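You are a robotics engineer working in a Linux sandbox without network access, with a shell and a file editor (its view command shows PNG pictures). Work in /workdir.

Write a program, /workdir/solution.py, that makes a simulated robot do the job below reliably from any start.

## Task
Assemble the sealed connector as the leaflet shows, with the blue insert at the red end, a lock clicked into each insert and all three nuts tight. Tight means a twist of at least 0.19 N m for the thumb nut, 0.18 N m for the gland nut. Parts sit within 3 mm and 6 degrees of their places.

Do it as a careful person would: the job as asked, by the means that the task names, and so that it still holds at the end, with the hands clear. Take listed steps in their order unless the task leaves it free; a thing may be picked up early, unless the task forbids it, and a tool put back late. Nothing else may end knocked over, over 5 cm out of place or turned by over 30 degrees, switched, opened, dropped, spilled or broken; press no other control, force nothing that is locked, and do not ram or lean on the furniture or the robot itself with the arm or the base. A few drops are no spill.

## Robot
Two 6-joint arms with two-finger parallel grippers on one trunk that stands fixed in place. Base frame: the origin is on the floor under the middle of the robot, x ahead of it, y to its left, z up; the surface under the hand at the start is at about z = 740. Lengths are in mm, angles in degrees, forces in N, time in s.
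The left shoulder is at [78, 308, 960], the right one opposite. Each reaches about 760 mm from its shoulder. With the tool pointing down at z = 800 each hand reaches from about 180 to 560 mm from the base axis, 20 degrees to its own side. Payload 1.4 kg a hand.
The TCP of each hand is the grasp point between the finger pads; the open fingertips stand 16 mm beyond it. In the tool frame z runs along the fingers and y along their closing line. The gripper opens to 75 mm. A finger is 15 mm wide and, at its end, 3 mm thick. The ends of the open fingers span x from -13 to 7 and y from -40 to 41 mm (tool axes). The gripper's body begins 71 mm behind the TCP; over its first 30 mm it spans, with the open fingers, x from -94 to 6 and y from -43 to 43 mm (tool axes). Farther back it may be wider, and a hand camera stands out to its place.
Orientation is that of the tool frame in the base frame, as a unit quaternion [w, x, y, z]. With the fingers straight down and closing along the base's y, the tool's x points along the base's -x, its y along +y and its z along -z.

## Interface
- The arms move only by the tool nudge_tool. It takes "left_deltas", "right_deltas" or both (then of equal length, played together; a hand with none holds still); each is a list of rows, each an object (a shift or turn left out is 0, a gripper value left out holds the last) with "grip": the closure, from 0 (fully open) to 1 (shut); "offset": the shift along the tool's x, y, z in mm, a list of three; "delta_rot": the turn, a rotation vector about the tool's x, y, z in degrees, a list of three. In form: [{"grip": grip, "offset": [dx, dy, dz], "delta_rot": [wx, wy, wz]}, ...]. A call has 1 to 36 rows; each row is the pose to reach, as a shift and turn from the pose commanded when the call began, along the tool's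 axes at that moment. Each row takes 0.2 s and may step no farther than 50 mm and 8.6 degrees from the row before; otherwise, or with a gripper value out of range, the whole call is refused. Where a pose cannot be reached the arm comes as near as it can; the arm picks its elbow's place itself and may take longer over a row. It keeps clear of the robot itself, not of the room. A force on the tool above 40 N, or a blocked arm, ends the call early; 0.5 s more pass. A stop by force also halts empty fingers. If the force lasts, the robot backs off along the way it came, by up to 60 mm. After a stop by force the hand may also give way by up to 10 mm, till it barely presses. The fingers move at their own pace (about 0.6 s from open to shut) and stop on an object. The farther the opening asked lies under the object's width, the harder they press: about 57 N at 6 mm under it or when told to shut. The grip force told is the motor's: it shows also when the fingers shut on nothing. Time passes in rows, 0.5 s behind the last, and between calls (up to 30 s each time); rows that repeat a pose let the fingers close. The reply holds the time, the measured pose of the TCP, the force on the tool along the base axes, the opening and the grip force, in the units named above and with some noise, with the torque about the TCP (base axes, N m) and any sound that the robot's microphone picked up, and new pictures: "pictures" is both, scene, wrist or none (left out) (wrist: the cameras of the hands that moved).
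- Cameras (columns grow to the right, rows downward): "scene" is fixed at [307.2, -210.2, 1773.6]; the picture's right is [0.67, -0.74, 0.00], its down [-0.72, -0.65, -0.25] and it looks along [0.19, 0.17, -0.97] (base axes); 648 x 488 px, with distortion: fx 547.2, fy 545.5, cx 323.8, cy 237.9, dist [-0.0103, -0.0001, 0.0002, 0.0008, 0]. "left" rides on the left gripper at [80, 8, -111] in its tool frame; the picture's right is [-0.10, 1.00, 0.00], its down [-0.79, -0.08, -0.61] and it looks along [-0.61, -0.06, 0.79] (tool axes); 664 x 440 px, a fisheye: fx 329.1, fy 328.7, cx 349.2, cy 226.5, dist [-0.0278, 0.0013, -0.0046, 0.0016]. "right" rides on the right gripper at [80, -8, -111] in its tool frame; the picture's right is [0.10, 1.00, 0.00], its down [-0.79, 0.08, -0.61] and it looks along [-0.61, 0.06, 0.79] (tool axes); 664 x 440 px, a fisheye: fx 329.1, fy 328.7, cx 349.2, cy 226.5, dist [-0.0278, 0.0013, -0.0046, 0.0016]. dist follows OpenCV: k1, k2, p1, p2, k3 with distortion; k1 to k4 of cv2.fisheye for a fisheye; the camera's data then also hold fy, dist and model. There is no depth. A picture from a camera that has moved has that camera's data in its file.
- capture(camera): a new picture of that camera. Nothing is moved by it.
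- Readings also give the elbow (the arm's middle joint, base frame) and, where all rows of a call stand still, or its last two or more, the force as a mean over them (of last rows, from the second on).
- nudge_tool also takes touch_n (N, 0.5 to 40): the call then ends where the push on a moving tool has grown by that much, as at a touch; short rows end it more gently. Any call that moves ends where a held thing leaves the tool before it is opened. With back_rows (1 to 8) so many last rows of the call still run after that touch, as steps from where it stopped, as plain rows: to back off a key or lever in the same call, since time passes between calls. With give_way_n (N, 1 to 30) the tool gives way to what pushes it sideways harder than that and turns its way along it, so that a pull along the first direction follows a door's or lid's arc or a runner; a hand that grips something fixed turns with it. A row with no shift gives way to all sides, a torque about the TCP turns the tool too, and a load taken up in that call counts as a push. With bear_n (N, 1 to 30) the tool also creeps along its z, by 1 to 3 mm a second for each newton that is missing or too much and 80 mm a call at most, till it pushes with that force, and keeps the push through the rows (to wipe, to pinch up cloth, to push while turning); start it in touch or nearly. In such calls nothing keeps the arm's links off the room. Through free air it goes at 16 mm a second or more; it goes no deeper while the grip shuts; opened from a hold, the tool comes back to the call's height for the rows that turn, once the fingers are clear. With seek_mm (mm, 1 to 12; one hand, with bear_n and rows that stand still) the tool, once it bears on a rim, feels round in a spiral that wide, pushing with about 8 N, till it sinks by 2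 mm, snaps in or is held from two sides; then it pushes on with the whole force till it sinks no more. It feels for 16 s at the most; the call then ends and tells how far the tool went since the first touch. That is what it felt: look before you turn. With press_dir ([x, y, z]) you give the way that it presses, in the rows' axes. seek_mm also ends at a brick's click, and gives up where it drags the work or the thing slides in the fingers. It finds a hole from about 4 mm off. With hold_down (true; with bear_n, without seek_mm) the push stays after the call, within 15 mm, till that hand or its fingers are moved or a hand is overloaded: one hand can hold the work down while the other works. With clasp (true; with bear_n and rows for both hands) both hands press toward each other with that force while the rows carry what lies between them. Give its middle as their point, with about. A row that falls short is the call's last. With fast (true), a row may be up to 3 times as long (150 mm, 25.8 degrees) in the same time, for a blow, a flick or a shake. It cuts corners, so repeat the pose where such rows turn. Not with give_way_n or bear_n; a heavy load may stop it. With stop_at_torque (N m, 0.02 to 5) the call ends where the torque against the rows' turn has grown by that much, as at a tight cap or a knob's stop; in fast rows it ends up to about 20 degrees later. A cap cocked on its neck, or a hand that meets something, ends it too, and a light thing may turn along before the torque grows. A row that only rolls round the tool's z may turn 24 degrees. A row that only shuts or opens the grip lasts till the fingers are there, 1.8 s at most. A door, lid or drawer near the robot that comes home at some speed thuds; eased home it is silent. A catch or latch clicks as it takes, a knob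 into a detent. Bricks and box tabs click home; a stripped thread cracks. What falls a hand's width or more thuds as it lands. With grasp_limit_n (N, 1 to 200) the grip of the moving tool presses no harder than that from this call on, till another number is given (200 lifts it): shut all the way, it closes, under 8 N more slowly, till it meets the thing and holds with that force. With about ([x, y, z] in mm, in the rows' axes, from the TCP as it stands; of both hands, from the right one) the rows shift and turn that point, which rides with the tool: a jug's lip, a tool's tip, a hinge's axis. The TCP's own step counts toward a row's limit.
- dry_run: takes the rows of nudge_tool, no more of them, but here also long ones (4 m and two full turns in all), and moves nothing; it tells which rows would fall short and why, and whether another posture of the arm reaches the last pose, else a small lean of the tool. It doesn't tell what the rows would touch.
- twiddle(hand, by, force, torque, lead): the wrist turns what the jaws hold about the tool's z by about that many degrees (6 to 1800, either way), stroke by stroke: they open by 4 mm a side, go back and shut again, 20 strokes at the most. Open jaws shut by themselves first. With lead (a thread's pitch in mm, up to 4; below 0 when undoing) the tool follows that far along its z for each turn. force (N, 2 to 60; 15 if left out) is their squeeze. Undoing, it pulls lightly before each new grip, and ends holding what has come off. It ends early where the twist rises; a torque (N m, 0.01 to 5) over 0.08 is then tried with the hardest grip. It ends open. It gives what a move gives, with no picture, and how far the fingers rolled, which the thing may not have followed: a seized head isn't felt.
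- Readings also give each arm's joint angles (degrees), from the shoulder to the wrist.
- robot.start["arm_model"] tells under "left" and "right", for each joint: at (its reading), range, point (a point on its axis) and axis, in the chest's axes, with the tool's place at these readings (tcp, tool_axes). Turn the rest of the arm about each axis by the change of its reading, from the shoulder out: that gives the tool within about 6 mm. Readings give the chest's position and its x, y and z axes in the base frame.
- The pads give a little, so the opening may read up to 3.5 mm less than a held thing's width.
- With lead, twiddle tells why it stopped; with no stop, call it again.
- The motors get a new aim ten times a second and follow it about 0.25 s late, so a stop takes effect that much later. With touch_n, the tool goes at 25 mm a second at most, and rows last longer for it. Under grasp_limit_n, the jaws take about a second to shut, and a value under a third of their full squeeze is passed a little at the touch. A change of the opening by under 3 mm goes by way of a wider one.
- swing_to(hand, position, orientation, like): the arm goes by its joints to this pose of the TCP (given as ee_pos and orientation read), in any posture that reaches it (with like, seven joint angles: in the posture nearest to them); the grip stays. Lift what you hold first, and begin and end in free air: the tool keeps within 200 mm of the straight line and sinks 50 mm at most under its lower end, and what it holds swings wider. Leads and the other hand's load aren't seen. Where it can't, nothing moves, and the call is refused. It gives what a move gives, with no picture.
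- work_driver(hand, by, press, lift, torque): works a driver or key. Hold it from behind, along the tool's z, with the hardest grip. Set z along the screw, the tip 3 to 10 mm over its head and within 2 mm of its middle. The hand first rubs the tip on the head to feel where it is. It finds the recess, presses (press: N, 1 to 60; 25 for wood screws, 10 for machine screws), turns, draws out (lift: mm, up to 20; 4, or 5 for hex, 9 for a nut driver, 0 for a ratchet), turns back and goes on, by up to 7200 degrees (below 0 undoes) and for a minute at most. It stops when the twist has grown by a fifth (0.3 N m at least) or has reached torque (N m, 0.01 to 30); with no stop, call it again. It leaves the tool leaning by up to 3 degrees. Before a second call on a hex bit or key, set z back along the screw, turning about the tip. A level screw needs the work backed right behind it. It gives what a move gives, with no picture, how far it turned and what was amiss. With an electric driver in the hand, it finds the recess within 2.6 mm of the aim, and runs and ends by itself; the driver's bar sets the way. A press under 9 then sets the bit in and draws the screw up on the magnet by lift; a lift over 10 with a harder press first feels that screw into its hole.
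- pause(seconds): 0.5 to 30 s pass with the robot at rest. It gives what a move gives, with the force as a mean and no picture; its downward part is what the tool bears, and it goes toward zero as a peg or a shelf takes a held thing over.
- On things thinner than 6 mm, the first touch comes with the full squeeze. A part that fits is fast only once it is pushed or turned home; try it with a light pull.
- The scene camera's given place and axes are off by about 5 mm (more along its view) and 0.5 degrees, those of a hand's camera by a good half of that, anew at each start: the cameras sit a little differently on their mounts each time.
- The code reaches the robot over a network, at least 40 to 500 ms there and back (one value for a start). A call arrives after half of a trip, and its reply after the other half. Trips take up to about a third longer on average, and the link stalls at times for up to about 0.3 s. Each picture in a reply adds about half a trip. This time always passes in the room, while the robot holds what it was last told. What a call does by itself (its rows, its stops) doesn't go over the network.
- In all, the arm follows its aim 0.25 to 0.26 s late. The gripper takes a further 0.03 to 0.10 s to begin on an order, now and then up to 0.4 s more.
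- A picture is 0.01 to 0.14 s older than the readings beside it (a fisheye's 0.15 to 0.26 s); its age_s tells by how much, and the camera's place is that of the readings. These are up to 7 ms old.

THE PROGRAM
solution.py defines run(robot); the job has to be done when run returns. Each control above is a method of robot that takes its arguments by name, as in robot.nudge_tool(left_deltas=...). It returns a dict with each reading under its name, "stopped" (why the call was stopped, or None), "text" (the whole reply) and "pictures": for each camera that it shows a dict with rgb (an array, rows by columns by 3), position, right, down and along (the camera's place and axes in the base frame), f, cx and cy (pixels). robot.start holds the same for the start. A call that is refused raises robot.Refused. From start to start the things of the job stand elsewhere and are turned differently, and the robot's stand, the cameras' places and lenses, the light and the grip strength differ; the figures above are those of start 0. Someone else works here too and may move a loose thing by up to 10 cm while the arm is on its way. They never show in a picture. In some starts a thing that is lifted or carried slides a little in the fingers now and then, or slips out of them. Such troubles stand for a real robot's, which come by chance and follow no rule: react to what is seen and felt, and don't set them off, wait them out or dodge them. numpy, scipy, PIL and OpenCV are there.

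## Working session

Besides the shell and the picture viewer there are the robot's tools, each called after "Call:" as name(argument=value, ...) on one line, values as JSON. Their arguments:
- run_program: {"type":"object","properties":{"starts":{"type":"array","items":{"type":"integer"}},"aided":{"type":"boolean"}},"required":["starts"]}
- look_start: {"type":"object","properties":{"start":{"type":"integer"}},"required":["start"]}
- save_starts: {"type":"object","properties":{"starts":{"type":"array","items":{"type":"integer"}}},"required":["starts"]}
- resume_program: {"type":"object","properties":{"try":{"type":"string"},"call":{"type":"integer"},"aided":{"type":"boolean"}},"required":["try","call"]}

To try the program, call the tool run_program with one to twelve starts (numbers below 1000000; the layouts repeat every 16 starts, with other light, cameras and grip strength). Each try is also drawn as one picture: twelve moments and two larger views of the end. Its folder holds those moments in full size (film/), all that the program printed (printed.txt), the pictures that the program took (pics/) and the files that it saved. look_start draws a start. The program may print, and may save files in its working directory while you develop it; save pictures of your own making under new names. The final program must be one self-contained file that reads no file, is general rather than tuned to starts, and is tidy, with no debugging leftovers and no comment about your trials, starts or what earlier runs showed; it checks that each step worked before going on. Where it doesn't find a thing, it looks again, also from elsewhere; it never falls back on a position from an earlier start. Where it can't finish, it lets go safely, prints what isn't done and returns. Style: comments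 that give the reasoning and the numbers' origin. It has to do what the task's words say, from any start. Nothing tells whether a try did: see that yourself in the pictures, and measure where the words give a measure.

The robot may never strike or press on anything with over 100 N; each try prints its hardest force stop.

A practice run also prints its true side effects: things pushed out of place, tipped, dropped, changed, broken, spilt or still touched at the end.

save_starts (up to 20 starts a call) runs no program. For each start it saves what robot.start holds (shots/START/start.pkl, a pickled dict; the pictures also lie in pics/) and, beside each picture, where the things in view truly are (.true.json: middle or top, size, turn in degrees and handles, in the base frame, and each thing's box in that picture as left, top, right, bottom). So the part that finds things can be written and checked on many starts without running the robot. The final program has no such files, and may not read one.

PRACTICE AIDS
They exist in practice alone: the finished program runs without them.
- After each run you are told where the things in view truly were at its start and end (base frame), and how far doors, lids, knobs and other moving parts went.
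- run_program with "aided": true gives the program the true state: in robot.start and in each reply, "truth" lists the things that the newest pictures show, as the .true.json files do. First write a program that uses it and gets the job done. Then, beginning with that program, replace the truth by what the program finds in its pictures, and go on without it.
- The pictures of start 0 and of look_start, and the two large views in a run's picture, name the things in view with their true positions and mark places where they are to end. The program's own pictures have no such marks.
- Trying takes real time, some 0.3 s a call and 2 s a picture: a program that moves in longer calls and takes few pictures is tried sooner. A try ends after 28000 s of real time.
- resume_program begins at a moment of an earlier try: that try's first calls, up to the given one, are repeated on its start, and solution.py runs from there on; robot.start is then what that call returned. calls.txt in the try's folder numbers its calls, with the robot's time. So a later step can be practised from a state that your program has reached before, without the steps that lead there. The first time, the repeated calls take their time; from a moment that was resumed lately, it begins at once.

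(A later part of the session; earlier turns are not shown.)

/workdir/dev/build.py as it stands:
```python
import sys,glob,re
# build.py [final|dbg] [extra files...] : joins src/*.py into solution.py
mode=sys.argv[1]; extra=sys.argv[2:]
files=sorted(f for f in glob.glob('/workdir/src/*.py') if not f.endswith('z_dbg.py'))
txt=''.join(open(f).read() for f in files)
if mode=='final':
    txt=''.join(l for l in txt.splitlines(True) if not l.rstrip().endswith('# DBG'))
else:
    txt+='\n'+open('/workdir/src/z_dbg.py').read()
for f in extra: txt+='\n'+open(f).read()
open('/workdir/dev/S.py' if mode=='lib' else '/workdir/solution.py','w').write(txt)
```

```bash
cd /workdir; cat src/h_plan.py src/i_look.py src/j_carry.py
```

```text
# ---------------------------------------------------------------- planning
FINGER_SKIN = {side: np.vstack([shape.corners, Shape(shape.solids[:1]).skin(4),
                                Shape(shape.solids[1:]).skin(10)]) for side, shape in FINGER.items()}
PALM_SKIN = (PALM + CAMERA).skin(12)
HOVER = 45.0   # from this far above a grip the camera sees the whole part past the fingers
STEEP = -0.49   # the tool leans by 60 degrees at most, or the camera would meet the table


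def hand_skin(opening):
    return np.vstack([skin + [0, side * opening / 2, 0] for side, skin in FINGER_SKIN.items()] + [PALM_SKIN])


def cells(points):
    index = ((points[..., :2] - CORNER) / CELL).round().astype(int)
    return tuple(np.moveaxis(np.clip(index, 0, np.array(CELLS) - 1), -1, 0))


def heights(shape):
    height = np.zeros(CELLS, np.float32)
    for _, corners in shape.solids:
        layer = np.zeros_like(height)
        outline = ((corners[:, :2] - CORNER)[:, ::-1] * 16 / CELL).astype(np.int32)
        cv2.fillConvexPoly(layer, cv2.convexHull(outline), float(corners[:, 2].max() - TABLE), shift=4)
        height = np.maximum(height, layer)
    return height


def room(blocked):
    """For each cell, the distance to the nearest blocked one."""
    return cv2.distanceTransform((~blocked).astype(np.uint8), cv2.DIST_L2, 5) * CELL


class Relief:
    """How high things stand over the table. Nothing overhangs, so whatever is clear of the relief
    can also be reached from straight above."""

    MARGINS, WEIGHTS = (2, 4, 8, 14), np.array([2.0, 0.4, 0.08, 0.02])

    def __init__(self, height):
        self.grown = np.stack([cv2.dilate(height, disc(int(margin / CELL))) for margin in self.MARGINS], -1)

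    def depth(self, points, headroom=0.0):
        """How deep the points dip into the relief when that is widened by each of the margins."""
        top = self.grown[cells(points)]
        return np.maximum((top > 0) * (top + headroom + TABLE - points[:, 2:]), 0).max(0)

    def crowding(self, points):
        return np.minimum(self.depth(points), 12) @ self.WEIGHTS


class Grip:
    """A way to hold a part: the tool's pose in the part's frame, and its angle to the part's axis."""

    def __init__(self, pose, width, pitch, rank):
        self.pose, self.width, self.pitch, self.rank = pose, width, pitch, rank
        self.opening = min(FULL_OPENING, width + 14)   # 7 mm a side: twice what a close look errs by
        self.skin = hand_skin(self.opening)


def grips(part):
    """The ways to take a part as it lies: from above, with the closing line about level."""
    kind, tips = part.kind, FINGER[1].corners
    holds = [(shift(*pad) @ turn(0, 0, yaw), width) for yaw, width, pad in kind.holds]
    if lean(part.pose) > 45:   # one that lies may also be taken from end to end
        holds.append((shift(*kind.middle) @ turn(90, 0, 0), kind.size[2]))
    for rank, (pad, width) in enumerate(holds):
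        for flip, angle in itertools.product((0, 180), range(-180, 180, 5)):
            G = pad @ frame(downward(flip, angle)) @ shift(*-PAD)
            T, pitch = part.pose @ G, round(180 - lean(G))
            if T[2, 2] > STEEP or abs(T[2, 1]) > 0.4:
                continue
            if pitch <= 60:
                G = raised(G, max(0, kind.floor - apply(G, tips)[:, 2].min()))
            T = part.pose @ G
            G = inv(part.pose) @ raised(T, max(0, TABLE + 0.7 - apply(T, tips)[:, 2].min()))
            if kind.shape.distance(apply(G, PALM_SKIN)).min() > 4:
                yield Grip(G, width, pitch, rank / len(holds) * (kind.turns != ROUND))


def strain(arm, T, lift):
    """What it costs an arm to come down to T from lift above it; infinite where it can't."""
    slack = arm.slack(T) if T[2, 2] <= STEEP else 0
    slack = min(slack, arm.slack(raised(T, lift))) if slack >= 4 else 0
    if slack < 4 or apply(T, CAMERA.corners)[:, 2].min() < TABLE + 8:
        return math.inf
    return 25 / slack + ((180 - lean(T)) / 30) ** 2


Move = collections.namedtuple("Move", "cost arm grip goal")


def cheapest(picks, goals, surcharge):
    """The best pairing of a pick (cost, arm, grip) with one of that arm's goals (cost, pose).

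    Both come cheapest first, so that most pairs need no look.
    """
    best = Move(math.inf, None, None, None)
    for cost, arm, grip in picks:
        for extra, goal in goals[arm]:
            if cost + extra >= best.cost:
                break
            total = cost + extra + strain(arm, goal @ grip.pose, 70)
            if total < best.cost:
                best = min(best, Move(total + surcharge(grip, goal), arm, grip, goal), key=lambda m: m.cost)
    return best


# ---------------------------------------------------------------- looking round
SIGHT = np.array([-0.33, 0.0, 0.94])   # in the tool frame: the middle of what the fingers leave in view


class Bench:
    """What is known of the table and the things on it, and the looking that keeps it known."""

    def __init__(self, robot):
        self.arms = [Arm(robot, side) for side in ("left", "right")]
        self.shell, self.parts, self.hold = None, [], None
        self.clutter = np.zeros(CELLS, np.float32)
        self.top, self.home, self.main, self.parked = None, None, None, set()
        self.failed, self.chance = [], np.random.default_rng(0)

    def things(self, *but):
        held = self.hold and self.hold.part
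        return [part for part in [self.shell] + self.parts if part not in (None, held, *but)]

    def relief(self, *but):
        return Relief(np.maximum(heights(together(self.things(*but))), self.clutter))

    def block(self, shape, height):
        """Note that something of that height stands where the shape does."""
        self.clutter = np.maximum(self.clutter, np.float32(height * (heights(shape) > 0)))

    def load(self, arm):
        """What the hand holds, in its own frame."""
        hold = self.hold
        return hold.part.kind.shape.at(hold.pose) if hold and hold.arm is arm else Shape()

    def travel(self, arm, T, **options):
        for other in set(self.arms) - {arm}:
            self.park(other)
        self.parked.discard(arm)
        self.fly(arm, T, **options)

    def park(self, arm):
        """Beside the robot, out of the other arm's way."""
        if arm not in self.parked:
            self.fly(arm, frame(downward(0), (270, -430 * arm.sign, 985)))
            self.parked.add(arm)

    def fly(self, arm, T, **options):
        """Up, across and down. Lifts fall some 6 mm short and loads sag, hence the wide headroom."""
        points = hand_skin(max(arm.opening, options.get("opening", 0)))
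        points, relief = np.vstack([points, self.load(arm).skin(10)]), self.relief()

        def over(P, height):
            P = raised(P, max(0, TABLE + height - apply(P, points)[:, 2].min()))
            return P if arm.slack(P) > 2 else arm.within_reach(P)

        for height in (35, 55, 80, 115, 140):
            A, B = over(arm.pose, height), over(T, height)
            poses = arm.arc(A, B, 15)
            way = np.vstack([apply(P, points) for P in poses])
            if (not relief.depth(way, 28).any() and way[:, 2].min() > TABLE + 20
                    and min(map(arm.slack, poses)) > 0):
                break
        arm.aim = arm.reading
        if not arm.follow(arm.arc(arm.pose, A, 25) + [A] + arm.arc(A, B) + [B] + arm.arc(B, T, 25), **options):
            raise Setback(f"the {arm.side} arm was stopped on its way")

    def look(self, arm, point, distance=290, yaw=0, roll=0):
        """A list with a picture of a point, from as steeply above as the arm can; empty if it can't."""
        bearing, load = math.degrees(math.atan2(*(point - arm.base)[1::-1])), self.load(arm)
        points = np.vstack([hand_skin(FULL_OPENING), load.skin(10)])
        for pitch in range(-10, 50, 5):
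            R = rot(0, 0, bearing) @ rot(0, -pitch, 0) @ rot(roll, 0, 0) @ downward(yaw)
            sight, T = R @ SIGHT, frame(R, point - R @ (arm.mount[:3, 3] + distance * SIGHT))
            lift = max(0, TABLE + STUD_TOP + 25 - apply(T, points)[:, 2].min())
            T = shift(*sight * lift / min(sight[2], -0.3)) @ T
            if arm.slack(T) > 10:
                self.travel(arm, T, look=True, **{} if load.solids else {"opening": FULL_OPENING})
                view = arm.picture()
                view.load = load
                view.place()
                return [view]
        return []

    def sweep(self, arm, distance=290):
        """Pictures of the arm's half of the table, never twice from quite the same places."""
        spots = np.array([(320, 230), (310, 60), (440, 50), (440, 230), (560, 220), (560, 60)])
        return [view for x, y in spots + self.chance.uniform(-15, 15, spots.shape)
                for view in self.look(arm, np.array([x, -y * arm.sign, TABLE]), distance)]

    def circle(self, arm, point):
        """Pictures of a point in postures that differ enough to tell the arm's errors apart."""
        return [view for yaw, roll in ((-75, 0), (0, 22), (0, -22), (75, 0))
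                for view in self.look(arm, point, 240, yaw, roll)]

    def survey(self):
        """Calibrate the arms and find everything."""
        self.shell, self.parts, views = None, [], []
        for arm in self.arms:
            own = self.sweep(arm)
            find_mount(arm, own)
            arm.table_colour = table_colour(own)
            views += own
        guess = max(glimpses(views), key=lambda glimpse: glimpse[0], default=None)
        if guess:
            views += [view for arm in self.arms[::-1] for view in self.circle(arm, guess[1].pose[:3, 3])]
        self.shell, self.parts, self.top = take_stock(self.arms, views)
        self.home, self.clutter = self.shell.pose[:3, 3], carve(views, together(self.things()))
        for kind in dict(STEPS):   # what is missed now could be knocked over later
            if sum(part.kind is kind for part in self.parts) < sum(k is kind for k, _ in STEPS):
                with contextlib.suppress(Setback):
                    self.parts.append(self.hunt(kind))
        # The arm on the side of the hood and nuts does the fitting.
        late = [part.middle for part in self.parts if part.kind in dict(COVERS + NUTS)]
        self.main = min(self.arms, key=lambda arm: sum(norm(place - arm.base) for place in late))

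    def hunt(self, kind, near=None, *but):
        """Look for a part that is not where it was or was never seen: round about, then everywhere."""
        def rounds():
            if near is not None:
                arm = min(self.arms, key=lambda arm: norm(near - arm.base) - 120 * (arm not in self.parked))
                spot = np.r_[near[:2], TABLE]
                yield self.look(arm, spot, 250, -40) + self.look(arm, spot, 250, 40), SURE + 0.1
                yield self.look(arm, spot, 330) + self.look(arm, spot, 220, 0, 25), SURE + 0.1
            yield [view for arm in self.arms for view in self.sweep(arm, self.chance.uniform(230, 290))], SURE

        views = []
        for more, enough in rounds():
            views += more
            found = search(views, kind, together(self.things(*but)), self.top) if views else []
            log('HUNT', kind.name, [(round(m, 2), *p.pose[:3, 3].round().tolist(), round(lean(p.pose))) for m, p in found[:3]])  # DBG
            if found and found[0][0] > enough:
                part = found[0][1]
                if kind.name == SHELL.name:
                    face_red_end(part, views)
                self.clutter[room(heights(part.shape) > 0) < 6] = 0
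                return part
        raise Setback(f"no {kind.name} was found")

    def find_again(self, part):
        try:
            part.pose, part.doubted = self.hunt(part.kind, part.middle, part).pose, True
        except Setback:
            self.parts = [other for other in self.parts if other is not part]
            raise


# ---------------------------------------------------------------- picking and placing
# With the tool upright an arm reaches 470 mm from its first axis; some of that is kept in hand.
NEAREST, HANDY, FARTHEST = 280.0, 420.0, 450.0
FOREMOST = STAND[0] + 140   # the camera stands out by 94 mm, and farther when the hand leans
GANGWAY = 10.0   # least room round a part that is set down
BERTH = 32.0   # more between a nut and the shell, for the finished connector reaches up to the palm


def berth(a, b):
    return BERTH * any(one.name == SHELL.name and other in dict(NUTS) for one, other in ((a, b), (b, a)))


class Hold:
    """A part in a hand; pose is the part's in the tool frame."""

    def __init__(self, arm, part, grip, pose):
        self.arm, self.part, self.grip, self.pose = arm, part, grip, pose

    def tool(self, place):
        return place @ inv(self.pose)

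    @property
    def place(self):
        return self.arm.pose @ self.pose

    @property
    def firm(self):
        return abs(self.arm.opening - self.grip.width + 1.5) < 3.5   # the pads give by up to 3.5 mm


class Carrier(Bench):
    """Moves parts about the table."""

    def radius(self, points, arm=None):
        return np.linalg.norm(points[..., :2] - (arm or self.main).base[:2], axis=-1)

    def ill_luck(self, T):
        """A tool pose that has failed before is tried again only if there is nothing better."""
        return 6 * sum(np.less(gap(T, failed), (15, 25)).all() for failed in self.failed)

    def remoteness(self, points):
        """By how far points miss the zone in which the main arm works freely with the tool upright."""
        radii = self.radius(points)
        return np.maximum.reduce([0 * radii, radii - HANDY, NEAREST - radii, FOREMOST - points[..., 0]])

    def hardship(self, part, *but):
        return min((pick[0] for pick in self.picks(part, *but)), default=math.inf)

    def picks(self, part, *but):
        """All the ways to take a part, as (cost, arm, grip), cheapest first."""
        relief, picks = self.relief(part, *but), []
        for grip in grips(part):
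            T = part.pose @ grip.pose
            cost = grip.rank + relief.crowding(apply(T, grip.skin)) + self.ill_luck(T)
            picks += [(cost + strain(arm, T, HOVER), arm, grip) for arm in self.arms]
        return sorted((pick for pick in picks if pick[0] < math.inf), key=lambda pick: pick[0])

    def sites(self, part, keep_clear=()):
        """For each arm, where it might set a part down in easy reach of the main arm, as (cost, pose).

        The shell may claim the place of loose parts, at the cost of moving them aside first.
        """
        anchors = [(x, 0, 0) for x in STUDS] if part is self.shell else [(0, 0, 0)]
        fixed, rooms = room((self.clutter > 0) | (room(~self.top) < 12)), []
        for other in self.things(part) + list(keep_clear):
            free = room(heights(other.shape) > 0) - berth(part.kind, other.kind)
            if part is self.shell and other not in keep_clear:
                rooms.append((3 + other.kind.size.max() / 10 + self.hardship(other), free))
            else:
                fixed = np.minimum(fixed, free)
        rooms.append((math.inf, fixed))
        spots = GROUND[::5, ::5][fixed[::5, ::5] > GANGWAY]
        rests = [(0, np.eye(4))]
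        if lean(part.pose) > 45:   # one that can't be stood up at once is laid across the arm's reach
            rests += [(20, side @ turn(0, 0, yaw)) for side in part.kind.rests[1:] for yaw in (0, 180)]
        goals = {arm: [] for arm in self.arms}
        for (handicap, rest), yaw in itertools.product(rests, ROUND):
            T = turn(0, 0, yaw) @ rest
            tread = cells(spots[:, None] + np.unique(apply(T, part.kind.tread) // 5 * [5, 5, 0] + 2.5, axis=0))
            remote = self.remoteness(spots[:, None] + apply(T, anchors))
            cost = handicap + ((remote / 12) ** 2 + 99 * (remote > FARTHEST - HANDY - 5)).sum(1)
            cost += 6 * np.abs((spots - self.main.base)[:, :2] @ T[:2, 2]) / self.radius(spots)
            for price, free in rooms:
                clear = free[tread].min(1)
                cost += np.where(clear < GANGWAY, price, np.maximum(0, 30 - clear) / 8)
            for arm in self.arms:
                total = cost + (np.maximum(0, self.radius(spots, arm) - FARTHEST) / 40) ** 2
                goals[arm] += [(total[i], shift(*spots[i]) @ T) for i in np.argsort(total)[:20]]
        return {arm: sorted(goals[arm], key=lambda goal: goal[0]) for arm in self.arms}

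    def staging(self, part, picks, keep_clear=()):
        relief = self.relief(part)

        def surcharge(grip, goal):
            return relief.crowding(apply(goal @ grip.pose, grip.skin)) + self.ill_luck(goal @ grip.pose)

        steep = [pick for pick in picks[80:] if pick[2].pitch < 55]   # only these stand a part up
        return cheapest(picks[:80] + steep[:40], self.sites(part, keep_clear), surcharge)

    def pick(self, part, move):
        """Take a part. Returns False, the part's place brought up to date, if it lay elsewhere."""
        if move.cost == math.inf:
            raise Setback(f"neither hand can move the {part.kind.name}")
        arm, grip = move.arm, move.grip
        log('PICK', part.kind.name, arm.side, 'cost', round(move.cost, 1), 'pitch', grip.pitch, 'w', grip.width, 'at', part.pose[:3, 3].round(), round(lean(part.pose)), 'to', move.goal[:3, 3].round(), round(heading(move.goal)))  # DBG
        self.failed.append(part.pose @ grip.pose)
        self.travel(arm, raised(part.pose @ grip.pose, HOVER), opening=grip.opening, look=True)
        self.failed.pop()
        before = part.pose
        if not self.confirm(part, arm.picture()) or np.greater(gap(before, part.pose), (10, 10)).any():
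            return False
        T = part.pose @ grip.pose
        if apply(T, grip.skin)[:, 2].min() < TABLE + 2:   # for a flat part the tips feel for the table
            T = raised(T, -2)
        self.failed.append(T)
        down = arm.line(raised(T, 24)) and arm.line(raised(T, 6), pace=9) and arm.line(T, pace=3, rest=1)
        miss = untwist(inv(T) @ arm.pose)
        hold = Hold(arm, part, grip, shift(-miss[0], 0, -miss[2]) @ inv(grip.pose))
        if down and norm(miss[:3]) < 5:
            arm.stay(1, opening=0)
            arm.stay(2)
        if not hold.firm:
            arm.stay(1, opening=grip.opening)
            arm.line(raised(arm.pose, HOVER))
            raise Setback(f"the fingers did not close on the {part.kind.name}")
        self.failed.pop()
        self.hold = hold
        if part.kind.perch and part.pose[2, 3] > TABLE + 4 and lean(part.pose) < 45:   # its holder stays
            self.block(part.shape, part.pose[2, 3] - TABLE)
        arm.line(raised(arm.pose, 30), pace=10, look=True)
        self.watch(arm.picture())
        return True

    def confirm(self, part, view):
        """Whether a close picture shows the part about where it was; if not, it is hunted for."""
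        merit, pose = examine(view, part.kind, part.pose, together(self.things(part)))
        log('CONFIRM', part.kind.name, round(merit, 2), untwist(inv(part.pose) @ pose).round(1), truth(view, part))  # DBG
        there = merit > (SURE if part.doubted or part is self.shell else CLEAR)
        if there:
            part.pose, part.doubted = pose, False
        else:
            self.find_again(part)
        return there

    def watch(self, view):
        """Measure how the held part sits in the fingers: it may have slid, or be gone.

        Seen end on, a part shows its tilt poorly. So a slide counts only if it fits clearly better.
        """
        hold = self.hold
        shape, guess, axes = hold.part.kind.shape, view.hand @ hold.pose, view.hand[:3, :3]
        still = locate(view, shape, guess, [1.2, 0.7, 1.2, 0.7, 1.2, 0.7], axes)
        slid = locate(view, shape, guess, [3, 1, 3, 1, 6, 1], axes)
        fit = slid if slid.score > still.score + 0.1 else still
        log('HAND', round(still.score, 2), round(slid.score, 2), fit.seen, (apply(inv(view.hand) @ fit.pose, fit.pivot) - apply(hold.pose, fit.pivot)).round(1), rotvec(inv(view.hand) @ fit.pose @ inv(hold.pose)).round(1), hold.arm.opening)  # DBG
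        if not hold.firm or fit.score < 0.4:
            raise Setback(f"the {hold.part.kind.name} has slipped")
        hold.pose = inv(view.hand) @ fit.pose

    def put(self, goal):
        hold, arm = self.hold, self.hold.arm
        self.failed.append(hold.tool(goal))
        self.travel(arm, hold.tool(raised(goal, 40)), look=True)
        self.watch(arm.picture())
        for height, pace in ((22, 9), (10, 6), (5, 3)):
            if not arm.line(hold.tool(raised(goal, height)), pace) or hold.place[2, 3] > goal[2, 3] + height + 4.5:
                self.block(hold.part.kind.shape.at(goal), 45)
                raise Setback(f"the place for the {hold.part.kind.name} is not free")
        # The table's height is known to some 2 mm; the soft joints take up the rest.
        arm.follow([hold.tool(raised(goal, z)) for z in (3, 1.5, 0, -1.5, -3, -4, -4)])
        hold.part.pose = shift(*(hold.place - goal)[:2, 3], 0) @ goal
        log('PUT', untwist(inv(goal) @ hold.place).round(1), arm.force.round(1))  # DBG
        self.failed.pop()
        self.confirm(hold.part, self.release(HOVER))

    def release(self, lift):
        """Take the push off first, or the hand would spring forward as it opens. Returns a picture."""
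        arm, grip = self.hold.arm, self.hold.grip
        arm.follow([arm.pose] * 2)
        arm.stay(1, opening=grip.opening)
        self.hold = None
        arm.line(raised(arm.pose, lift), pace=12, look=True)
        return arm.picture()

    def stage(self, part, keep_clear=()):
        move = self.staging(part, self.picks(part), keep_clear)
        if self.pick(part, move):
            self.put(move.goal)

    def bring_shell(self):
        """The shell goes where it stands level and the main arm can work on it with the tool upright."""
        shell = self.shell
        for _ in range(12):
            if lean(shell.pose) > 2.5:
                self.block(shell.shape, 1)
            elif self.remoteness(apply(shell.pose, [(x, 0, 0) for x in STUDS])).max() < FARTHEST - HANDY:
                return
            move = self.staging(shell, self.picks(shell))
            if move.cost < math.inf:
                site = Part(SHELL, move.goal)
                free = room(heights(site.shape) > 0)
                in_the_way = [part for part in self.parts if free[heights(part.shape) > 0].min()
                              < GANGWAY + berth(SHELL, part.kind) - 2 * CELL]
                if in_the_way:
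                    self.stage(min(in_the_way, key=self.hardship), [site])
                    continue
            if self.pick(shell, move):
                self.put(move.goal)
                self.home = shell.pose[:3, 3]
        raise Setback("the shell could not be brought into reach")

    def free_hand(self):
        """After a setback: set down what is still held, or find what was dropped."""
        hold = self.hold
        if hold and not hold.firm:
            self.hold, hold.part.pose = None, hold.place
            self.find_again(hold.part)
        elif hold:
            move = self.staging(hold.part, [(0, hold.arm, hold.grip)])
            if move.cost == math.inf:
                raise Setback(f"there is no place for the {hold.part.kind.name}")
            self.put(move.goal)
```

```bash
cd /workdir; cat src/k_job.py; cat dev/lg.sh; ls runs | tail -30
```

```text
# ---------------------------------------------------------------- fitting
# The arms are good to about 1 mm, but inserts and locks have 0.3 mm of play. So they go in as a
# person would put them in blind: one corner first, slid into the hole's corner, then set upright.
# half: half widths of the body; nose: length of the narrower tip; depth: how far it goes in;
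# tilt and margin: lean, and distance from the walls at first, along x and y; dip: first depth.
Entry = collections.namedtuple("Entry", "half nose depth tilt margin dip")
INSERT_ENTRY = Entry((9.42, 14.89), 2.6, 20.0, (16, 12), (2.0, 2.0), 4.0)
LOCK_ENTRY = Entry((2.42, 10.0), 2.0, 10.5, (18, 12), (1.6, 2.0), 2.5)
PUSH = 15.0   # N: three times what a lock takes
# start: height of a nut's foot over its seat where its thread takes; firm: the twist to read, in N m.
# A thumb nut's twist rises by 0.01 N m a degree. The gland nut's rises to 0.22, and then it is home.
# The readings err by up to 0.15 N m, hence the margins over the 0.19 and 0.18 that are asked for.
Thread = collections.namedtuple("Thread", "start pitch firm")
THREADS = {THUMB_NUT: Thread(6.0, 1.0, 0.35), GLAND_NUT: Thread(5.0, 1.5, 0.48)}
STROKE = 156.0   # degrees of a stroke: the wrist rolls 236 in all, the rest is for tightening


def cornered(entry, side, beyond, z, lean_x=1.0, lean_y=1.0):
    """A plug's pose from its hole's rim, with its leading corner beyond the hole's by that much."""
    corner = np.multiply(side, entry.half)
    return (shift(*corner + np.multiply(side, beyond), z) @ turn(-side[1] * entry.tilt[1] * lean_y, 0, 0)
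            @ turn(0, side[0] * entry.tilt[0] * lean_x, 0) @ shift(*-corner, -entry.nose))


def settle(arm, T, times=1, **options):
    """Friction leaves each joint short; coming to T always from the same side makes that repeat."""
    q, run_up = arm.joints(T)[0], np.array([1, -1, -1, 1, 1.2, 1.5])
    for left in range(times, 0, -1):
        arm.aim, start = arm.reading, arm.place_of(q + run_up)
        arm.follow(arm.arc(arm.pose, start, 15) + [start, arm.place_of(q + run_up / 2), T, T],
                   **options if left == 1 else {})


def bear(arm, T, force, sink=0.0, most=20.0):
    """Aim ever deeper under T till the hand pushes with that force. Returns how deep."""
    while arm.force[2] < force and sink < most:
        sink += 3
        if not arm.follow([raised(T, -sink)] * 2):
            break
    return sink


class Job(Carrier):
    proud = 0.0   # how far the nut that was put on last still stands over its seat

    def assemble(self):
        """Returns what is left undone."""
        tasks = [("find the parts", self.survey)]
        for kind, seat in STEPS:
            if kind is GASKET:
                tasks.append(("click the locks home", self.latch))
            tasks.append((f"fit the {kind.name}", functools.partial(self.fit, kind, seat)))
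            if kind in THREADS:
                tasks.append((f"tighten the {kind.name}", functools.partial(self.screw, kind, seat)))
        while tasks and self.persist(*tasks[0]):
            del tasks[0]
        self.withdraw()
        return [name for name, _ in tasks]

    def persist(self, name, task):
        for attempt in range(6):
            try:
                if attempt and self.main:
                    self.recover()
                log('TASK', name, attempt)  # DBG
                task()
                return True
            except (Setback, self.arms[0].robot.Refused) as trouble:
                print(f"{name}: {trouble}")
                log('SETBACK', name, trouble)  # DBG
        return False

    def recover(self):
        if not (self.hold and self.hold.part is self.shell):
            for view in self.look(self.hold.arm if self.hold else self.main, self.shell.pose[:3, 3], 250):
                self.confirm(self.shell, view)
        self.free_hand()

    def withdraw(self):
        for step in [self.free_hand] + [functools.partial(self.park, arm) for arm in self.arms]:
            try:
                step()
            except (Setback, self.arms[0].robot.Refused) as trouble:
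                print(trouble)

    def fit(self, kind, seat):
        self.fetch(kind, seat)
        part = self.hold.part
        if kind in dict(PLUGS):
            self.plug(seat, LOCK_ENTRY if kind is LOCK else INSERT_ENTRY)
        else:
            self.thread(seat)
        part.pose, loose = self.hold.place, THREADS[kind].start if kind in THREADS else 0
        proud = self.inspect(self.release(90 if kind in dict(COVERS) else 35), kind, seat, loose)
        if kind in dict(PLUGS) and proud > 1.5:
            proud = self.inspect(self.press(kind, seat), kind, seat)
        if proud > loose + 2:
            part.pose = self.shell.pose @ raised(seat, proud)
            raise Setback(f"the {kind.name} stands {proud:.0f} mm too high")
        self.parts.remove(part)
        self.proud = loose
        if not loose:
            self.join(kind, seat)

    def latch(self):
        """While fewer locks have been heard to take than there are, each in turn is pressed."""
        seats = [seat for kind, seat in PLUGS if kind is LOCK]
        for seat in seats:
            if sum(arm.clicks for arm in self.arms) < len(seats):
                self.see_shell(self.press(LOCK, seat))

    def join(self, kind, seat):
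        whole = self.shell.kind = copy.copy(self.shell.kind)
        whole.shape, whole.tint, whole.holds = whole.shape + kind.shape.at(seat), MIXED, SHELL.holds[:3]

    def fetch(self, kind, seat):
        """Take a part so that it can go to its seat; one that lies badly is first set down elsewhere."""
        for detours in range(10):
            if kind not in (HOOD, THUMB_NUT, GLAND_NUT):
                self.bring_shell()
            if not any(part.kind is kind for part in self.parts):
                self.parts.append(self.hunt(kind))
            choices = [(part, self.picks(part)) for part in self.parts if part.kind is kind]
            part, picks, move = min(((part, picks, self.fitting(kind, seat, picks)) for part, picks in choices),
                                    key=lambda choice: choice[2].cost)
            if move.cost > 20 and self.hardship(part) > self.hardship(part, self.shell) + 15:
                self.stage(self.shell, self.parts)   # the connector keeps the hand from the part
                continue
            detour = self.staging(part, picks) if move.cost > 8 else move
            direct = move.cost <= detour.cost + 8 + 3 * detours + 10 * (kind is LOCK)   # a lock may topple
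            if self.pick(part, move if direct else detour):
                if direct:
                    self.hold.pose = self.hold.pose @ turn(0, 0, heading(self.shell.pose) - heading(move.goal))
                    return
                self.put(detour.goal)
        raise Setback(f"no good grip on the {kind.name} was found")

    def fitting(self, kind, seat, picks):
        """The cheapest way straight to the seat. Plugs want an upright hand across their length."""
        shell, plug = self.shell, kind in dict(PLUGS)

        def surcharge(grip, goal):
            points = apply(inv(shell.pose) @ goal @ grip.pose, np.vstack([hand_skin(grip.width + 2), grip.skin]))
            if shell.kind.shape.distance(points).min() < 0.3:
                return math.inf
            return (max(0, grip.pitch - (10 if plug else 25)) / 4) ** 2 + 40 * plug * grip.rank

        goals = [shell.pose @ seat @ turn(0, 0, yaw) for yaw in kind.turns]
        return cheapest(picks, {arm: [(4 * (arm is not self.main), goal) for goal in goals] for arm in self.arms},
                        surcharge)

    def see_shell(self, view, others=Shape(), added=Shape()):
        level = on_table(*self.shell.pose[:2, 3], heading(self.shell.pose))
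        fit = locate(view, self.shell.kind.shape + added, level, [4, 4, 2.5, 0.7, 0.7, 2], others=others)
        log('SHELL', round(fit.score, 2), fit.seen, untwist(inv(self.shell.pose) @ fit.pose).round(1), self.shell.pose[:2, 3].round(), round(heading(self.shell.pose)))  # DBG
        if fit.score < 0.5:
            raise Setback("the shell is not where it was")
        self.shell.pose = fit.pose

    def measure(self):
        """Part and shell in one picture: the arm's errors drop out of the way from one to the other."""
        view = self.hold.arm.picture()
        self.watch(view)
        self.see_shell(view, self.load(self.hold.arm).at(view.hand))

    def inspect(self, view, kind, seat, likely=0.0):
        """How far a part stands over its seat. It may hide the shell, so both are first fitted as one."""
        self.see_shell(view, added=kind.shape.at(raised(seat, likely)))
        shell = self.shell
        fit = max((Fit([view], kind.shape, shell.pose @ raised(seat, height), [0.3, 0.3, 3, 0.7, 0.7, 0.5],
                       axes=shell.pose[:3, :3], others=shell.shape, windows=(3.5, 2.5, 2, 1.5))
                   for height in range(0, 18, 3)), key=lambda fit: fit.score)
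        proud = (inv(shell.pose @ seat) @ fit.pose)[2, 3]
        log('INSPECT', kind.name, round(fit.score, 2), fit.seen, untwist(inv(shell.pose @ seat) @ fit.pose).round(1), truth(view, Part(kind, fit.pose)))  # DBG
        if fit.score < 0.45:
            raise Setback(f"the {kind.name} is not at its seat")
        return proud

    def plug(self, seat, entry):
        hold, arm, rim = self.hold, self.hold.arm, raised(seat, entry.depth)
        inside, dip = -np.array(entry.margin), entry.dip

        def tool(side, *how):
            return hold.tool(self.shell.pose @ rim @ cornered(entry, side, *how))

        def awkward(side):
            T, body = tool(side, inside, -dip), hold.part.kind.shape.skin(4)
            points = np.vstack([hand_skin(arm.opening + 1), apply(hold.pose, body[body[:, 2] > 12])])
            home = apply(inv(self.shell.pose), self.home)[:2]   # the shell is dragged toward the corner
            return (strain(arm, T, 25) - side @ home / 20
                    + 99 * (self.shell.shape.distance(apply(T, points)).min() < 1))

        sides = sorted(np.array([(1, 1), (1, -1), (-1, 1), (-1, -1)]), key=awkward)
        self.travel(arm, tool(sides[0], inside, 18))
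        for side in sides[:1] * 2 + sides[:1 + (awkward(sides[1]) < 20)][::-1] * 2:
            arm.line(tool(side, inside, 14), look=True)
            self.measure()
            settle(arm, tool(side, inside, 5), look=True)
            self.measure()
            settle(arm, tool(side, inside, 4))
            # The aim goes 7 to 9 mm beyond the walls, which takes the 2 to 3 N that friction eats.
            arm.follow([tool(side, inside, z) for z in np.linspace(4, -dip, 5)[1:]]
                       + [tool(side, inside + (7 - inside) * min(1, i / 7), -dip) for i in range(1, 9)])
            arm.follow([tool(side, (9 - 2 * k, 7), k - dip - 1, k, 1) for k in (0.8, 0.6, 0.4, 0.2, 0, -0.12)])
            arm.follow([tool(side, (7 + 2 * k, 9 - 2 * k), k - dip - 2, -0.1, k)
                        for k in (0.8, 0.6, 0.4, 0.2, 0, -0.15, -0.15)])
            x, y = (inv(self.shell.pose @ rim) @ hold.place)[:2, 3]   # the shell has slid along by this
            self.shell.pose = self.shell.pose @ shift(x, y, 0)
            T = tool(side, (0, 0), -dip - 3, 0, 0)
            arm.follow([tool(side, (2, 2), -dip - 2, 0, 0), T, T])
            log('ENTER', side, [round(awkward(s), 1) for s in sides], (inv(self.shell.pose @ rim) @ hold.place)[2, 3].round(1) + entry.nose, round(x, 1), round(y, 1), arm.force.round(1))  # DBG
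            if (inv(self.shell.pose @ rim) @ hold.place)[2, 3] + entry.nose < -dip - 1:
                sink = max(0, entry.depth - entry.nose - dip - 7)
                arm.follow([raised(T, -z) for z in np.linspace(0, sink, 4)[1:]])
                bear(arm, T, PUSH, sink, sink + 20)
                log('PUSHED', (inv(self.shell.pose @ seat) @ hold.place)[2, 3].round(1), arm.force.round(1), [a.clicks for a in self.arms])  # DBG
                return
            arm.follow([tool(side, (0, 0), z, 0, 0) for z in (-3, 0, 4, 8, 12, 16)])
        raise Setback(f"the {hold.part.kind.name} does not go in")

    def press(self, kind, seat):
        """Push a plug home with the shut fingertips. Returns a picture."""
        arm, top = self.main, self.shell.pose @ raised(seat, kind.size[2] + 16)
        T = min((top @ frame(downward(yaw)) @ shift(-PAD[0], 0, 0) for yaw in (0, 180)),
                key=lambda T: strain(arm, T, 40))
        self.travel(arm, raised(T, 25), opening=0)
        arm.line(raised(T, 15), pace=5)
        bear(arm, raised(T, 15), PUSH, most=30)
        log('PRESSED', untwist(inv(T) @ arm.pose).round(1), arm.force.round(1), [a.clicks for a in self.arms])  # DBG
        arm.follow([raised(T, 5), raised(T, 15)])
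        arm.line(raised(T, 30), opening=50, rest=2, look=True)
        return arm.picture()

    def thread(self, seat):
        """Lower the held part over the studs or the hood's neck, feeling round wherever it catches."""
        hold, arm, kind = self.hold, self.hold.arm, self.hold.part.kind
        top = COVERS[1][1][2, 3] + HOOD.size[2] if kind is GLAND_NUT else STUD_TOP
        end = seat[2, 3] - 3 + (THREADS[kind].start if kind in THREADS else 0)

        def tool(z, y=0):
            return hold.tool(self.shell.pose @ shift(seat[0, 3], y, z))

        if kind is HOOD:   # it hides the shell under it, so look from either side and take the mean
            seen = []
            for y in [y for y in (65, -65) if arm.slack(tool(top + 20, y)) > 2] or [0]:
                self.travel(arm, tool(top + 20, y), look=True)
                self.measure()
                seen.append(self.shell.pose)
            self.shell.pose = between(seen[0], seen[-1], 0.5)
            self.travel(arm, tool(top + 20))
            settle(arm, tool(top + 4))
        else:
            self.travel(arm, tool(top + 18), look=True)
            self.measure()
            settle(arm, tool(top + 4), look=True)
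            self.measure()
        settle(arm, tool(top + 4))

        def place():
            return (inv(self.shell.pose) @ hold.place)[:3, 3]

        aim = top + 4
        while aim > end and (place()[2] < aim + 2.3 or arm.force[2] < 2):
            step = min(aim - end, 12 if end + 12 < aim < 58 else 3)   # the studs thicken at about 67
            aim -= step
            arm.follow([tool(aim + step / 2), tool(aim), tool(aim)])
            log('DOWN', round(aim, 1), place().round(1), arm.force.round(1))  # DBG
        for _ in range(2):
            if hold.firm and place()[2] > end + 5.5:
                arm.seek()
                log('SEEK', place().round(1), arm.force.round(1))  # DBG
        if not hold.firm or place()[2] > end + 5.5:
            arm.line(raised(arm.pose, top + 20 - place()[2]), pace=8)
            raise Setback(f"the {kind.name} does not go down")
        self.shell.pose = self.shell.pose @ shift(place()[0] - seat[0, 3], place()[1], 0)   # it slides along

    def screw(self, kind, seat):
        """Turn a nut down stroke by stroke and tighten it.

        The hand bears on the nut meanwhile, so that the table's friction holds the connector still.
        """
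        arm, opening, thread = self.main, kind.size[0] + 14, THREADS[kind]

        def upright(shell, yaw):
            return shell @ raised(seat, self.proud + kind.floor + 17) @ frame(downward(yaw))

        def follow_shell():
            self.see_shell(arm.picture(), added=kind.shape.at(raised(seat, self.proud)))

        first = min(range(0, 360, 2), key=lambda yaw: abs(arm.joints(upright(self.shell.pose, yaw))[0][5] + 100))
        # What calibration leaves of the arm's errors changes with the roll, so look at three rolls.
        seen = []
        for share in (1, 0.5, 0):
            T = raised(upright(self.shell.pose, first - STROKE * share), 14)
            if seen:
                arm.aim = arm.reading
                arm.follow(arm.arc(arm.pose, T), look=True)
            else:
                self.travel(arm, T, opening=opening, look=True)
            follow_shell()
            seen.append(self.shell.pose @ seat)
        drift = np.polyfit((1, 0.5, 0), [untwist(inv(seen[-1]) @ pose) for pose in seen], 2)

        def tool(share):
            error = seat @ twist([share * share, share, 0] @ drift) @ inv(seat)
            return upright(self.shell.pose @ error, first - STROKE * share)

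        def turned():
            angle = first - heading(inv(self.shell.pose) @ arm.pose @ frame(downward(0).T))
            return ((angle + 60) % 360 - 60) / STROKE

        arm.line(tool(0), pace=7)
        sink, tight = 0.0, False
        for _ in range(round(1.5 * 360 * thread.start / thread.pitch / STROKE)):
            arm.line(tool(0), opening=opening)
            arm.follow([tool(0)], opening=0)
            if abs(arm.opening - kind.size[0] + 1.5) > 3.5:
                arm.stay(1, opening=opening)
                raise Setback(f"the fingers did not close on the {kind.name}")
            sink = max(0, sink - 2)
            arm.follow([raised(tool(0), -sink * share) for share in (0.5, 1, 1)])
            sink = bear(arm, tool(0), 13, sink)
            rows = 36 if self.proud < thread.pitch else 20   # slowly near the end, as a stop takes effect late
            free = arm.send([raised(tool(share), -sink - 0.5 * share) for share in np.arange(1, rows + 1) / rows],
                            stop_at_torque=0.15)
            log('STROKE', round(self.proud, 1), sink, round(turned(), 2), arm.force.round(1), arm.torque, arm.opening)  # DBG
            tight = not free and self.tighten(tool, turned(), sink, thread.firm)
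            share = turned()
            arm.follow([arm.pose, tool(share)])
            arm.follow([tool(share)], opening=opening)
            self.proud = max(0, self.proud - thread.pitch * share * STROKE / 360)
            arm.send([tool(back) for back in np.linspace(share, 0, 12)[1:]] + [tool(0)], fast=True, look=True)
            if tight:
                break
            follow_shell()
        if not tight or self.inspect(arm.picture(), kind, seat, self.proud) > 2:
            raise Setback(f"the {kind.name} does not get tight at its seat")
        self.join(kind, seat)

    def tighten(self, tool, share, sink, firm):
        """On from the first resistance in small steps, bearing down harder, till the twist is firm.

        As a second proof the nut has to go on by 26 degrees, unless it is plainly home before.
        """
        arm, twists = self.main, [0.0]
        arm.follow([raised(tool(share), -sink)] * 2)
        sink = bear(arm, tool(share), 25, sink, 24)
        for angle in range(2, 90, 2):
            T = tool(share + angle / STROKE)
            if arm.slack(T) < 1 or not arm.follow([raised(T, -sink)] * 2):
                break
            twists.append(arm.torque)
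            if twists[-1] > 0.55 or angle >= 26 and min(twists[-2:]) > firm:
                log('TIGHTEN', round(share, 2), angle, arm.force.round(1), twists[1:])  # DBG
                return True
        log('TIGHTEN no', round(share, 2), arm.force.round(1), twists[1:])  # DBG
        return False


def run(robot):
    robot = Spy(robot)  # DBG
    undone = Job(robot).assemble()
    print("Not done: " + "; ".join(undone) if undone else "The connector is assembled and its nuts are tight.")
    log('END', undone)  # DBG
#!/bin/bash
# lg.sh run pattern [width]
grep -hE "$2" /workdir/runs/$1/out.txt | sed -E "s/np.float64\(([^)]*)\)/\1/g; s/  +/ /g; s/\[ /[/g; s/\.0([], )])/\1/g; s/\.([] ])/\1/g" | cut -c1-${3:-170}
014_start7
015_start7
016_start7
017_start7
018_start7
019_start7
020_start7
021_start7
022_start7
023_start2
023_start4
023_start5
023_start7
024_start7
025_start2
025_start5
025_start7
025_start8
026_start5
027_start2
028_start8
029_start7
030_start5
031_start0
031_start1
031_start3
031_start4
031_start6
031_start8
tmp
```

```bash
cd /workdir; ls runs/031_start8; ls runs/031_start8/* | head -30; grep -n "SEEK" runs/031_start8/out.txt | head; grep -n -B12 -A6 "SEEK" runs/031_start8/out.txt | cut -c1-330 | head -70
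```

```text
calls.txt
film
film.png
o2
out.txt
pics
printed.txt
solution.py
start.pkl
views.pkl
runs/031_start8/calls.txt
runs/031_start8/film.png
runs/031_start8/o2
runs/031_start8/out.txt
runs/031_start8/printed.txt
runs/031_start8/solution.py
runs/031_start8/start.pkl
runs/031_start8/views.pkl

runs/031_start8/film:
00_0s.png
01_37s.png
02_93s.png
03_175s.png
04_248s.png
05_345s.png
06_481s.png
07_667s.png
08_916s.png
09_1072s.png
10_1253s.png
11_1433s.png

runs/031_start8/pics:
000_left.json
000_left.png
000_right.json
000_right.png
000_scene.json
000_scene.png
1066:[653] SEEK [ 1.5  0.3 78.3] [-0.3 -0.6  8.7]
1068:[654] SEEK [ 0.9  0.6 78.3] [-0.3 -0.3  8.7]
1054-[648] HAND 0.62 0.64 144 [ 0.2 -0.1 -0.4] [-0.3 -0.1  0.1] 32.2
1055-[648] SHELL 0.73 576 [-0.7  1.3 -1.1  0.1 -1.1 -0.1] [ 353. -113.] -48
1056-[649] r 6 at [ 353.7 -111.3  838.4] err [-0.1  0.4 -0.7 -0.4  0.  -0.4] F [-1.  -0.4  0.2] w 32.2  
1057-[649] view 129
1058-[649] HAND 0.61 0.62 144 [ 0.1  0.  -0.3] [-0.1  0.5  0. ] 32.2
1059-[649] SHELL 0.76 525 [ 1.3  0.2 -0.4 -0.   0.1 -0. ] [ 354. -112.] -48
1060-[650] r 5 at [ 355.8 -114.2  838.3] err [ 0.8 -1.5 -0.2 -0.1  0.   0.2] F [-1.1 -0.2  0.5] w 32.2  
1061-[651] r 3 at [ 355.8 -114.   836.5] err [ 0.8 -1.3  1.  -0.2  0.   0.1] F [-0.3 -0.6  1.9] w 32.2  
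1062-[651] DOWN 78.0 [ 1.5 -0.3 79.1] [-0.3 -0.6  1.9]
1063-[652] r 3 at [ 356.  -114.1  835.8] err [ 1.  -1.4  3.3 -0.1  0.1  0.2] F [ 0.2 -0.4  9.4] w 32.2  
1064-[652] DOWN 75.0 [ 1.7 -0.2 78.4] [ 0.2 -0.4  9.4]
1065-[653] r 2 at [ 356.1 -113.9  835.7] err [ 0.1  0.1 -0.1  1.  -0.6  0.8] F [-0.3 -0.6  8.7] w 32.2 {'bear_n': 8, 'seek_mm': 4, 'press_dir': [0.2872830945929395, -0.022093540264343858, 0.9575908829138319]} the right tool went since the first touch: [0.1, 0.7, 0.0]
1066:[653] SEEK [ 1.5  0.3 78.3] [-0.3 -0.6  8.7]
1067-[654] r 2 at [ 356.1 -113.2  835.7] err [ 0.   0.7  0.1 -0.1  0.5 -0. ] F [-0.3 -0.3  8.7] w 32.2 {'bear_n': 8, 'seek_mm': 4, 'press_dir': [0.30431133758932355, -0.032154733996447915, 0.9520297699632163]} the right tool went since the first touch: [0.1, 0.7, -0.1]
1068:[654] SEEK [ 0.9  0.6 78.3] [-0.3 -0.3  8.7]
1069-[655] r 3 at [ 354.3 -115.   849.6] err [-1.8 -1.8 -4.9 -0.4  0.4 -0.6] F [ 0.   0.2 -1.3] w 32.2  
1070-[655] SETBACK fit the gland nut the gland nut does not go down
1071-[656] r 9 at [366.7 -95.2 872.2] err [-0.3 -0.9  3.1 -0.4 -0.5 -0.3] F [-0.5  0.3  0.7] w 32.2  
1072-[656] view 130
1073-[656] CONFIRM shell 0.8 [-1.5 -3.4  1.4 -0.2 -0.4  0.3] TRUE [360.0, -113.0, 780.0] yaw -48.0 tilt 0 foot 740.0
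1074-[657] r 18 at [314.4  20.8 871.2] err [-0.4 -1.4 -1.9 -0.2 -0.1 -0.1] F [ 1.5  2.2 -0.2] w 32.2  
```

```bash
cd /workdir; cat src/z_dbg.py; cat dev/H.py
```

```text
import pickle, time, traceback, os
_out = open('out.txt', 'w') if not os.environ.get('OFFLINE') else None
_t0 = time.time(); _views = []; _calls = [0]
np.set_printoptions(suppress=True, linewidth=200)
def log(*a):
    print(f'[{_calls[0]}]', *a, file=_out, flush=True)
_plain = ('_ee_pos', '_orientation', '_wrist_force', '_ft_torque', '_grip_width', '_gripper_force', '_joint angles', '_elbow', 'chest ', 'time_s', 'mean force', 'joints allow')
def extra(r):
    return ' | '.join(l[:330] for l in r['text'].split('\n') if not any(k in l.split(':')[0] for k in _plain))
def keep(view, arm):
    d = dict(view.data); d['rgb'] = cv2.imencode('.png', d['rgb'])[1]
    log('view', len(_views))
    _views.append(1)
    with open('views.pkl', 'ab') as f:
        pickle.dump(dict(data=d, side=arm.side, reading=arm.reading, opening=arm.opening, errors=arm.errors.copy(), mount=arm.mount.copy(), truth=arm.robot.truth, call=_calls[0]), f)
class Spy:
    def __init__(s, r):
        s.r = r; s.start = r.start; s.Refused = r.Refused; s.truth = r.start.get('truth')
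        pickle.dump(r.start, open('start.pkl', 'wb'))
    def __getattr__(s, n):
        def f(**k):
            _calls[0] += 1
            r = getattr(s.r, n)(**k)
            s.truth = r.get('truth', s.truth)
            return r
        return f

def truth(view, part):
    T = [t for t in view.arm.robot.truth or [] if part.kind.name.split()[0] in t['name'] and (part.kind.name != 'gasket' or t['name'] == 'gasket')]
    if not T: return ''
    t = min(T, key=lambda t: norm(np.array(t['centre']) - part.middle))
    return f"TRUE {t['centre']} yaw {t['yaw']} tilt {t['tilt']} foot {t['foot_top_z'][0]}"
import os,sys,pickle,glob,time,subprocess
os.environ['OFFLINE']='1'
subprocess.run([sys.executable,'/workdir/dev/build.py','lib'])
sys.path.insert(0,'/workdir/dev')
import S
from S import *
class Fake:
    def __init__(s,start): s.start=start; s.truth=start.get('truth')
def records(run):
    f=open(f'/workdir/runs/{run}/views.pkl','rb')
    while True:
        try: yield pickle.load(f)
        except EOFError: return
def load(run,only=None,calibrated=False):
    robot=Fake(pickle.load(open(f'/workdir/runs/{run}/start.pkl','rb')))
    arms={s:Arm(robot,s) for s in('left','right')}; views=[]
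    for i,v in enumerate(records(run)):
        if only is not None and i not in only: views.append(None); continue
        a=arms[v['side']]; a.reading=v['reading']; a.opening=v['opening']
        if calibrated: a.correct(v['errors']); a.mount=v['mount']
        d=dict(v['data']); d['rgb']=cv2.imdecode(d['rgb'],1)
        w=View(d,a); w.truth=v['truth']; w.call=v['call']; w.rec=v; views.append(w)
    return robot,arms,views
def tpose(t):
    return frame(rot(0,0,t['yaw']),[*t['centre'][:2],t['foot_top_z'][0]])
def overlay(view,items,scale=3,pad=25,box=None):
    """items: (shape,pose) ; crop round them"""
    U=[]
    for shape,pose in items:
        p,_=shape.edges(apply(inv(pose),view.eye)); U.append(view.project(apply(pose,p)))
    A=np.vstack(U) if U else None
    x0,y0,x1,y1=box or (*np.maximum(A.min(0)-pad,0).astype(int),*np.minimum(A.max(0)+pad,view.size).astype(int))
    im=view.data['rgb'][y0:y1,x0:x1,::-1]
    if im.size==0: return np.zeros((10,10,3),np.uint8)
    im=cv2.resize(im,None,fx=scale,fy=scale,interpolation=cv2.INTER_CUBIC)
    for k,uv in enumerate(U):
        for u in (uv-[x0,y0]+.5)*scale-.5: cv2.circle(im,tuple((u*16).astype(int)),12,[(0,255,0),(255,0,255),(255,255,0)][k%3],-1,cv2.LINE_AA,4)
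    return im
def sheet(ims,out='/tmp/a.png',width=1900):
    rows=[[]]
    for i in ims:
        i=i[:,:width]
        if sum(j.shape[1]+4 for j in rows[-1])+i.shape[1]>width: rows.append([])
        rows[-1].append(i)
    H=sum(max(j.shape[0] for j in r)+4 for r in rows if r); M=np.zeros((H,max(sum(j.shape[1]+4 for j in r) for r in rows),3),np.uint8); y=0
    for r in rows:
        if not r: continue
        x=0
        for j in r: M[y:y+j.shape[0],x:x+j.shape[1]]=j; x+=j.shape[1]+4
        y+=max(j.shape[0] for j in r)+4
    cv2.imwrite(out,M)
RUNS=[f'005_start{s}' for s in (0,1,2,3,4,5,6,9,12,13,14,15)]
def dims(make,g,obs,its=6,fixed=(),prior=1.0,verbose=True):
    """obs: list of dict(views,pose,spread,prior,margin); joint fit of shape numbers"""
    keys=[k for k in g if k not in fixed]
    for it in range(its):
        A=np.zeros((len(keys),)*2);b=np.zeros(len(keys)); sh=make(g); sc=[]
        alt=[make({**g,k:g[k]+.003}) for k in keys]
        for o in obs:
            f=Fit(o['views'],sh,o['pose'],o['spread'],prior=o['prior'],windows=(3,2,1.5) if it else (5,3.5,2.5,2),margin=o.get('margin',1.0)); o['pose']=P=f.pose; sc.append(f.score); o['score']=f.score
            if f.score<o.get('least',.4): continue
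            Jp=[];Jg=[];M=[];W=[]; c=apply(P,f.pivot)
            for v in o['views']:
                eye=apply(inv(P),v.eye); E=lambda s:Shape((),s.points,s.tangents,s.rounds).edges(eye)
                p,t=E(sh); vis=~sh.hides(p,eye); p=apply(P,p); vis&=v.shows(p) if o.get('margin',1) else True
                if not vis.any(): continue
                uv,n=v.normals(p,t@P[:3,:3].T); w=3 if it<its-2 else 2; m,con=v.find_edges(uv,n,w)
                sl=np.stack([((v.project(p+.05*a)-uv)*n).sum(1)/.05 for a in np.eye(3)],1)
                Jp.append(np.c_[sl,np.radians(np.cross(p-c,sl))])
                Jg.append(np.stack([((apply(P,q)-p)*sl).sum(1)/.003 if len(q:=E(s)[0])==len(p) else 0*m for s in alt],1))
                M.append(m);W.append(vis*np.clip(con/FAINT-.8,0,1)/(1+(m/(.3*w))**2))
            Jp,Jg,M,W=np.vstack(Jp),np.vstack(Jg),np.concatenate(M),np.concatenate(W)
            St=np.diag(1/np.array(o['spread'],float)**2); back=np.r_[apply(o['prior'],f.pivot)-c,rotvec(o['prior'][:3,:3]@P[:3,:3].T)]
            Hpp=Jp.T@(Jp*W[:,None])+St;Hpg=Jp.T@(Jg*W[:,None]);K=np.linalg.solve(Hpp,Hpg)
            A+=Jg.T@(Jg*W[:,None])-Hpg.T@K;b+=Jg.T@(W*M)-K.T@(Jp.T@(W*M)+St@back)
        x=np.linalg.solve(A+prior*np.eye(len(keys)),b)
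        for k,d in zip(keys,x): g[k]+=float(d)
        if verbose and it in(0,its-2,its-1): print({k:round(x,2) for k,x in g.items()},'score',np.round(np.percentile(sc,[10,50,90]),2))
    return g
```

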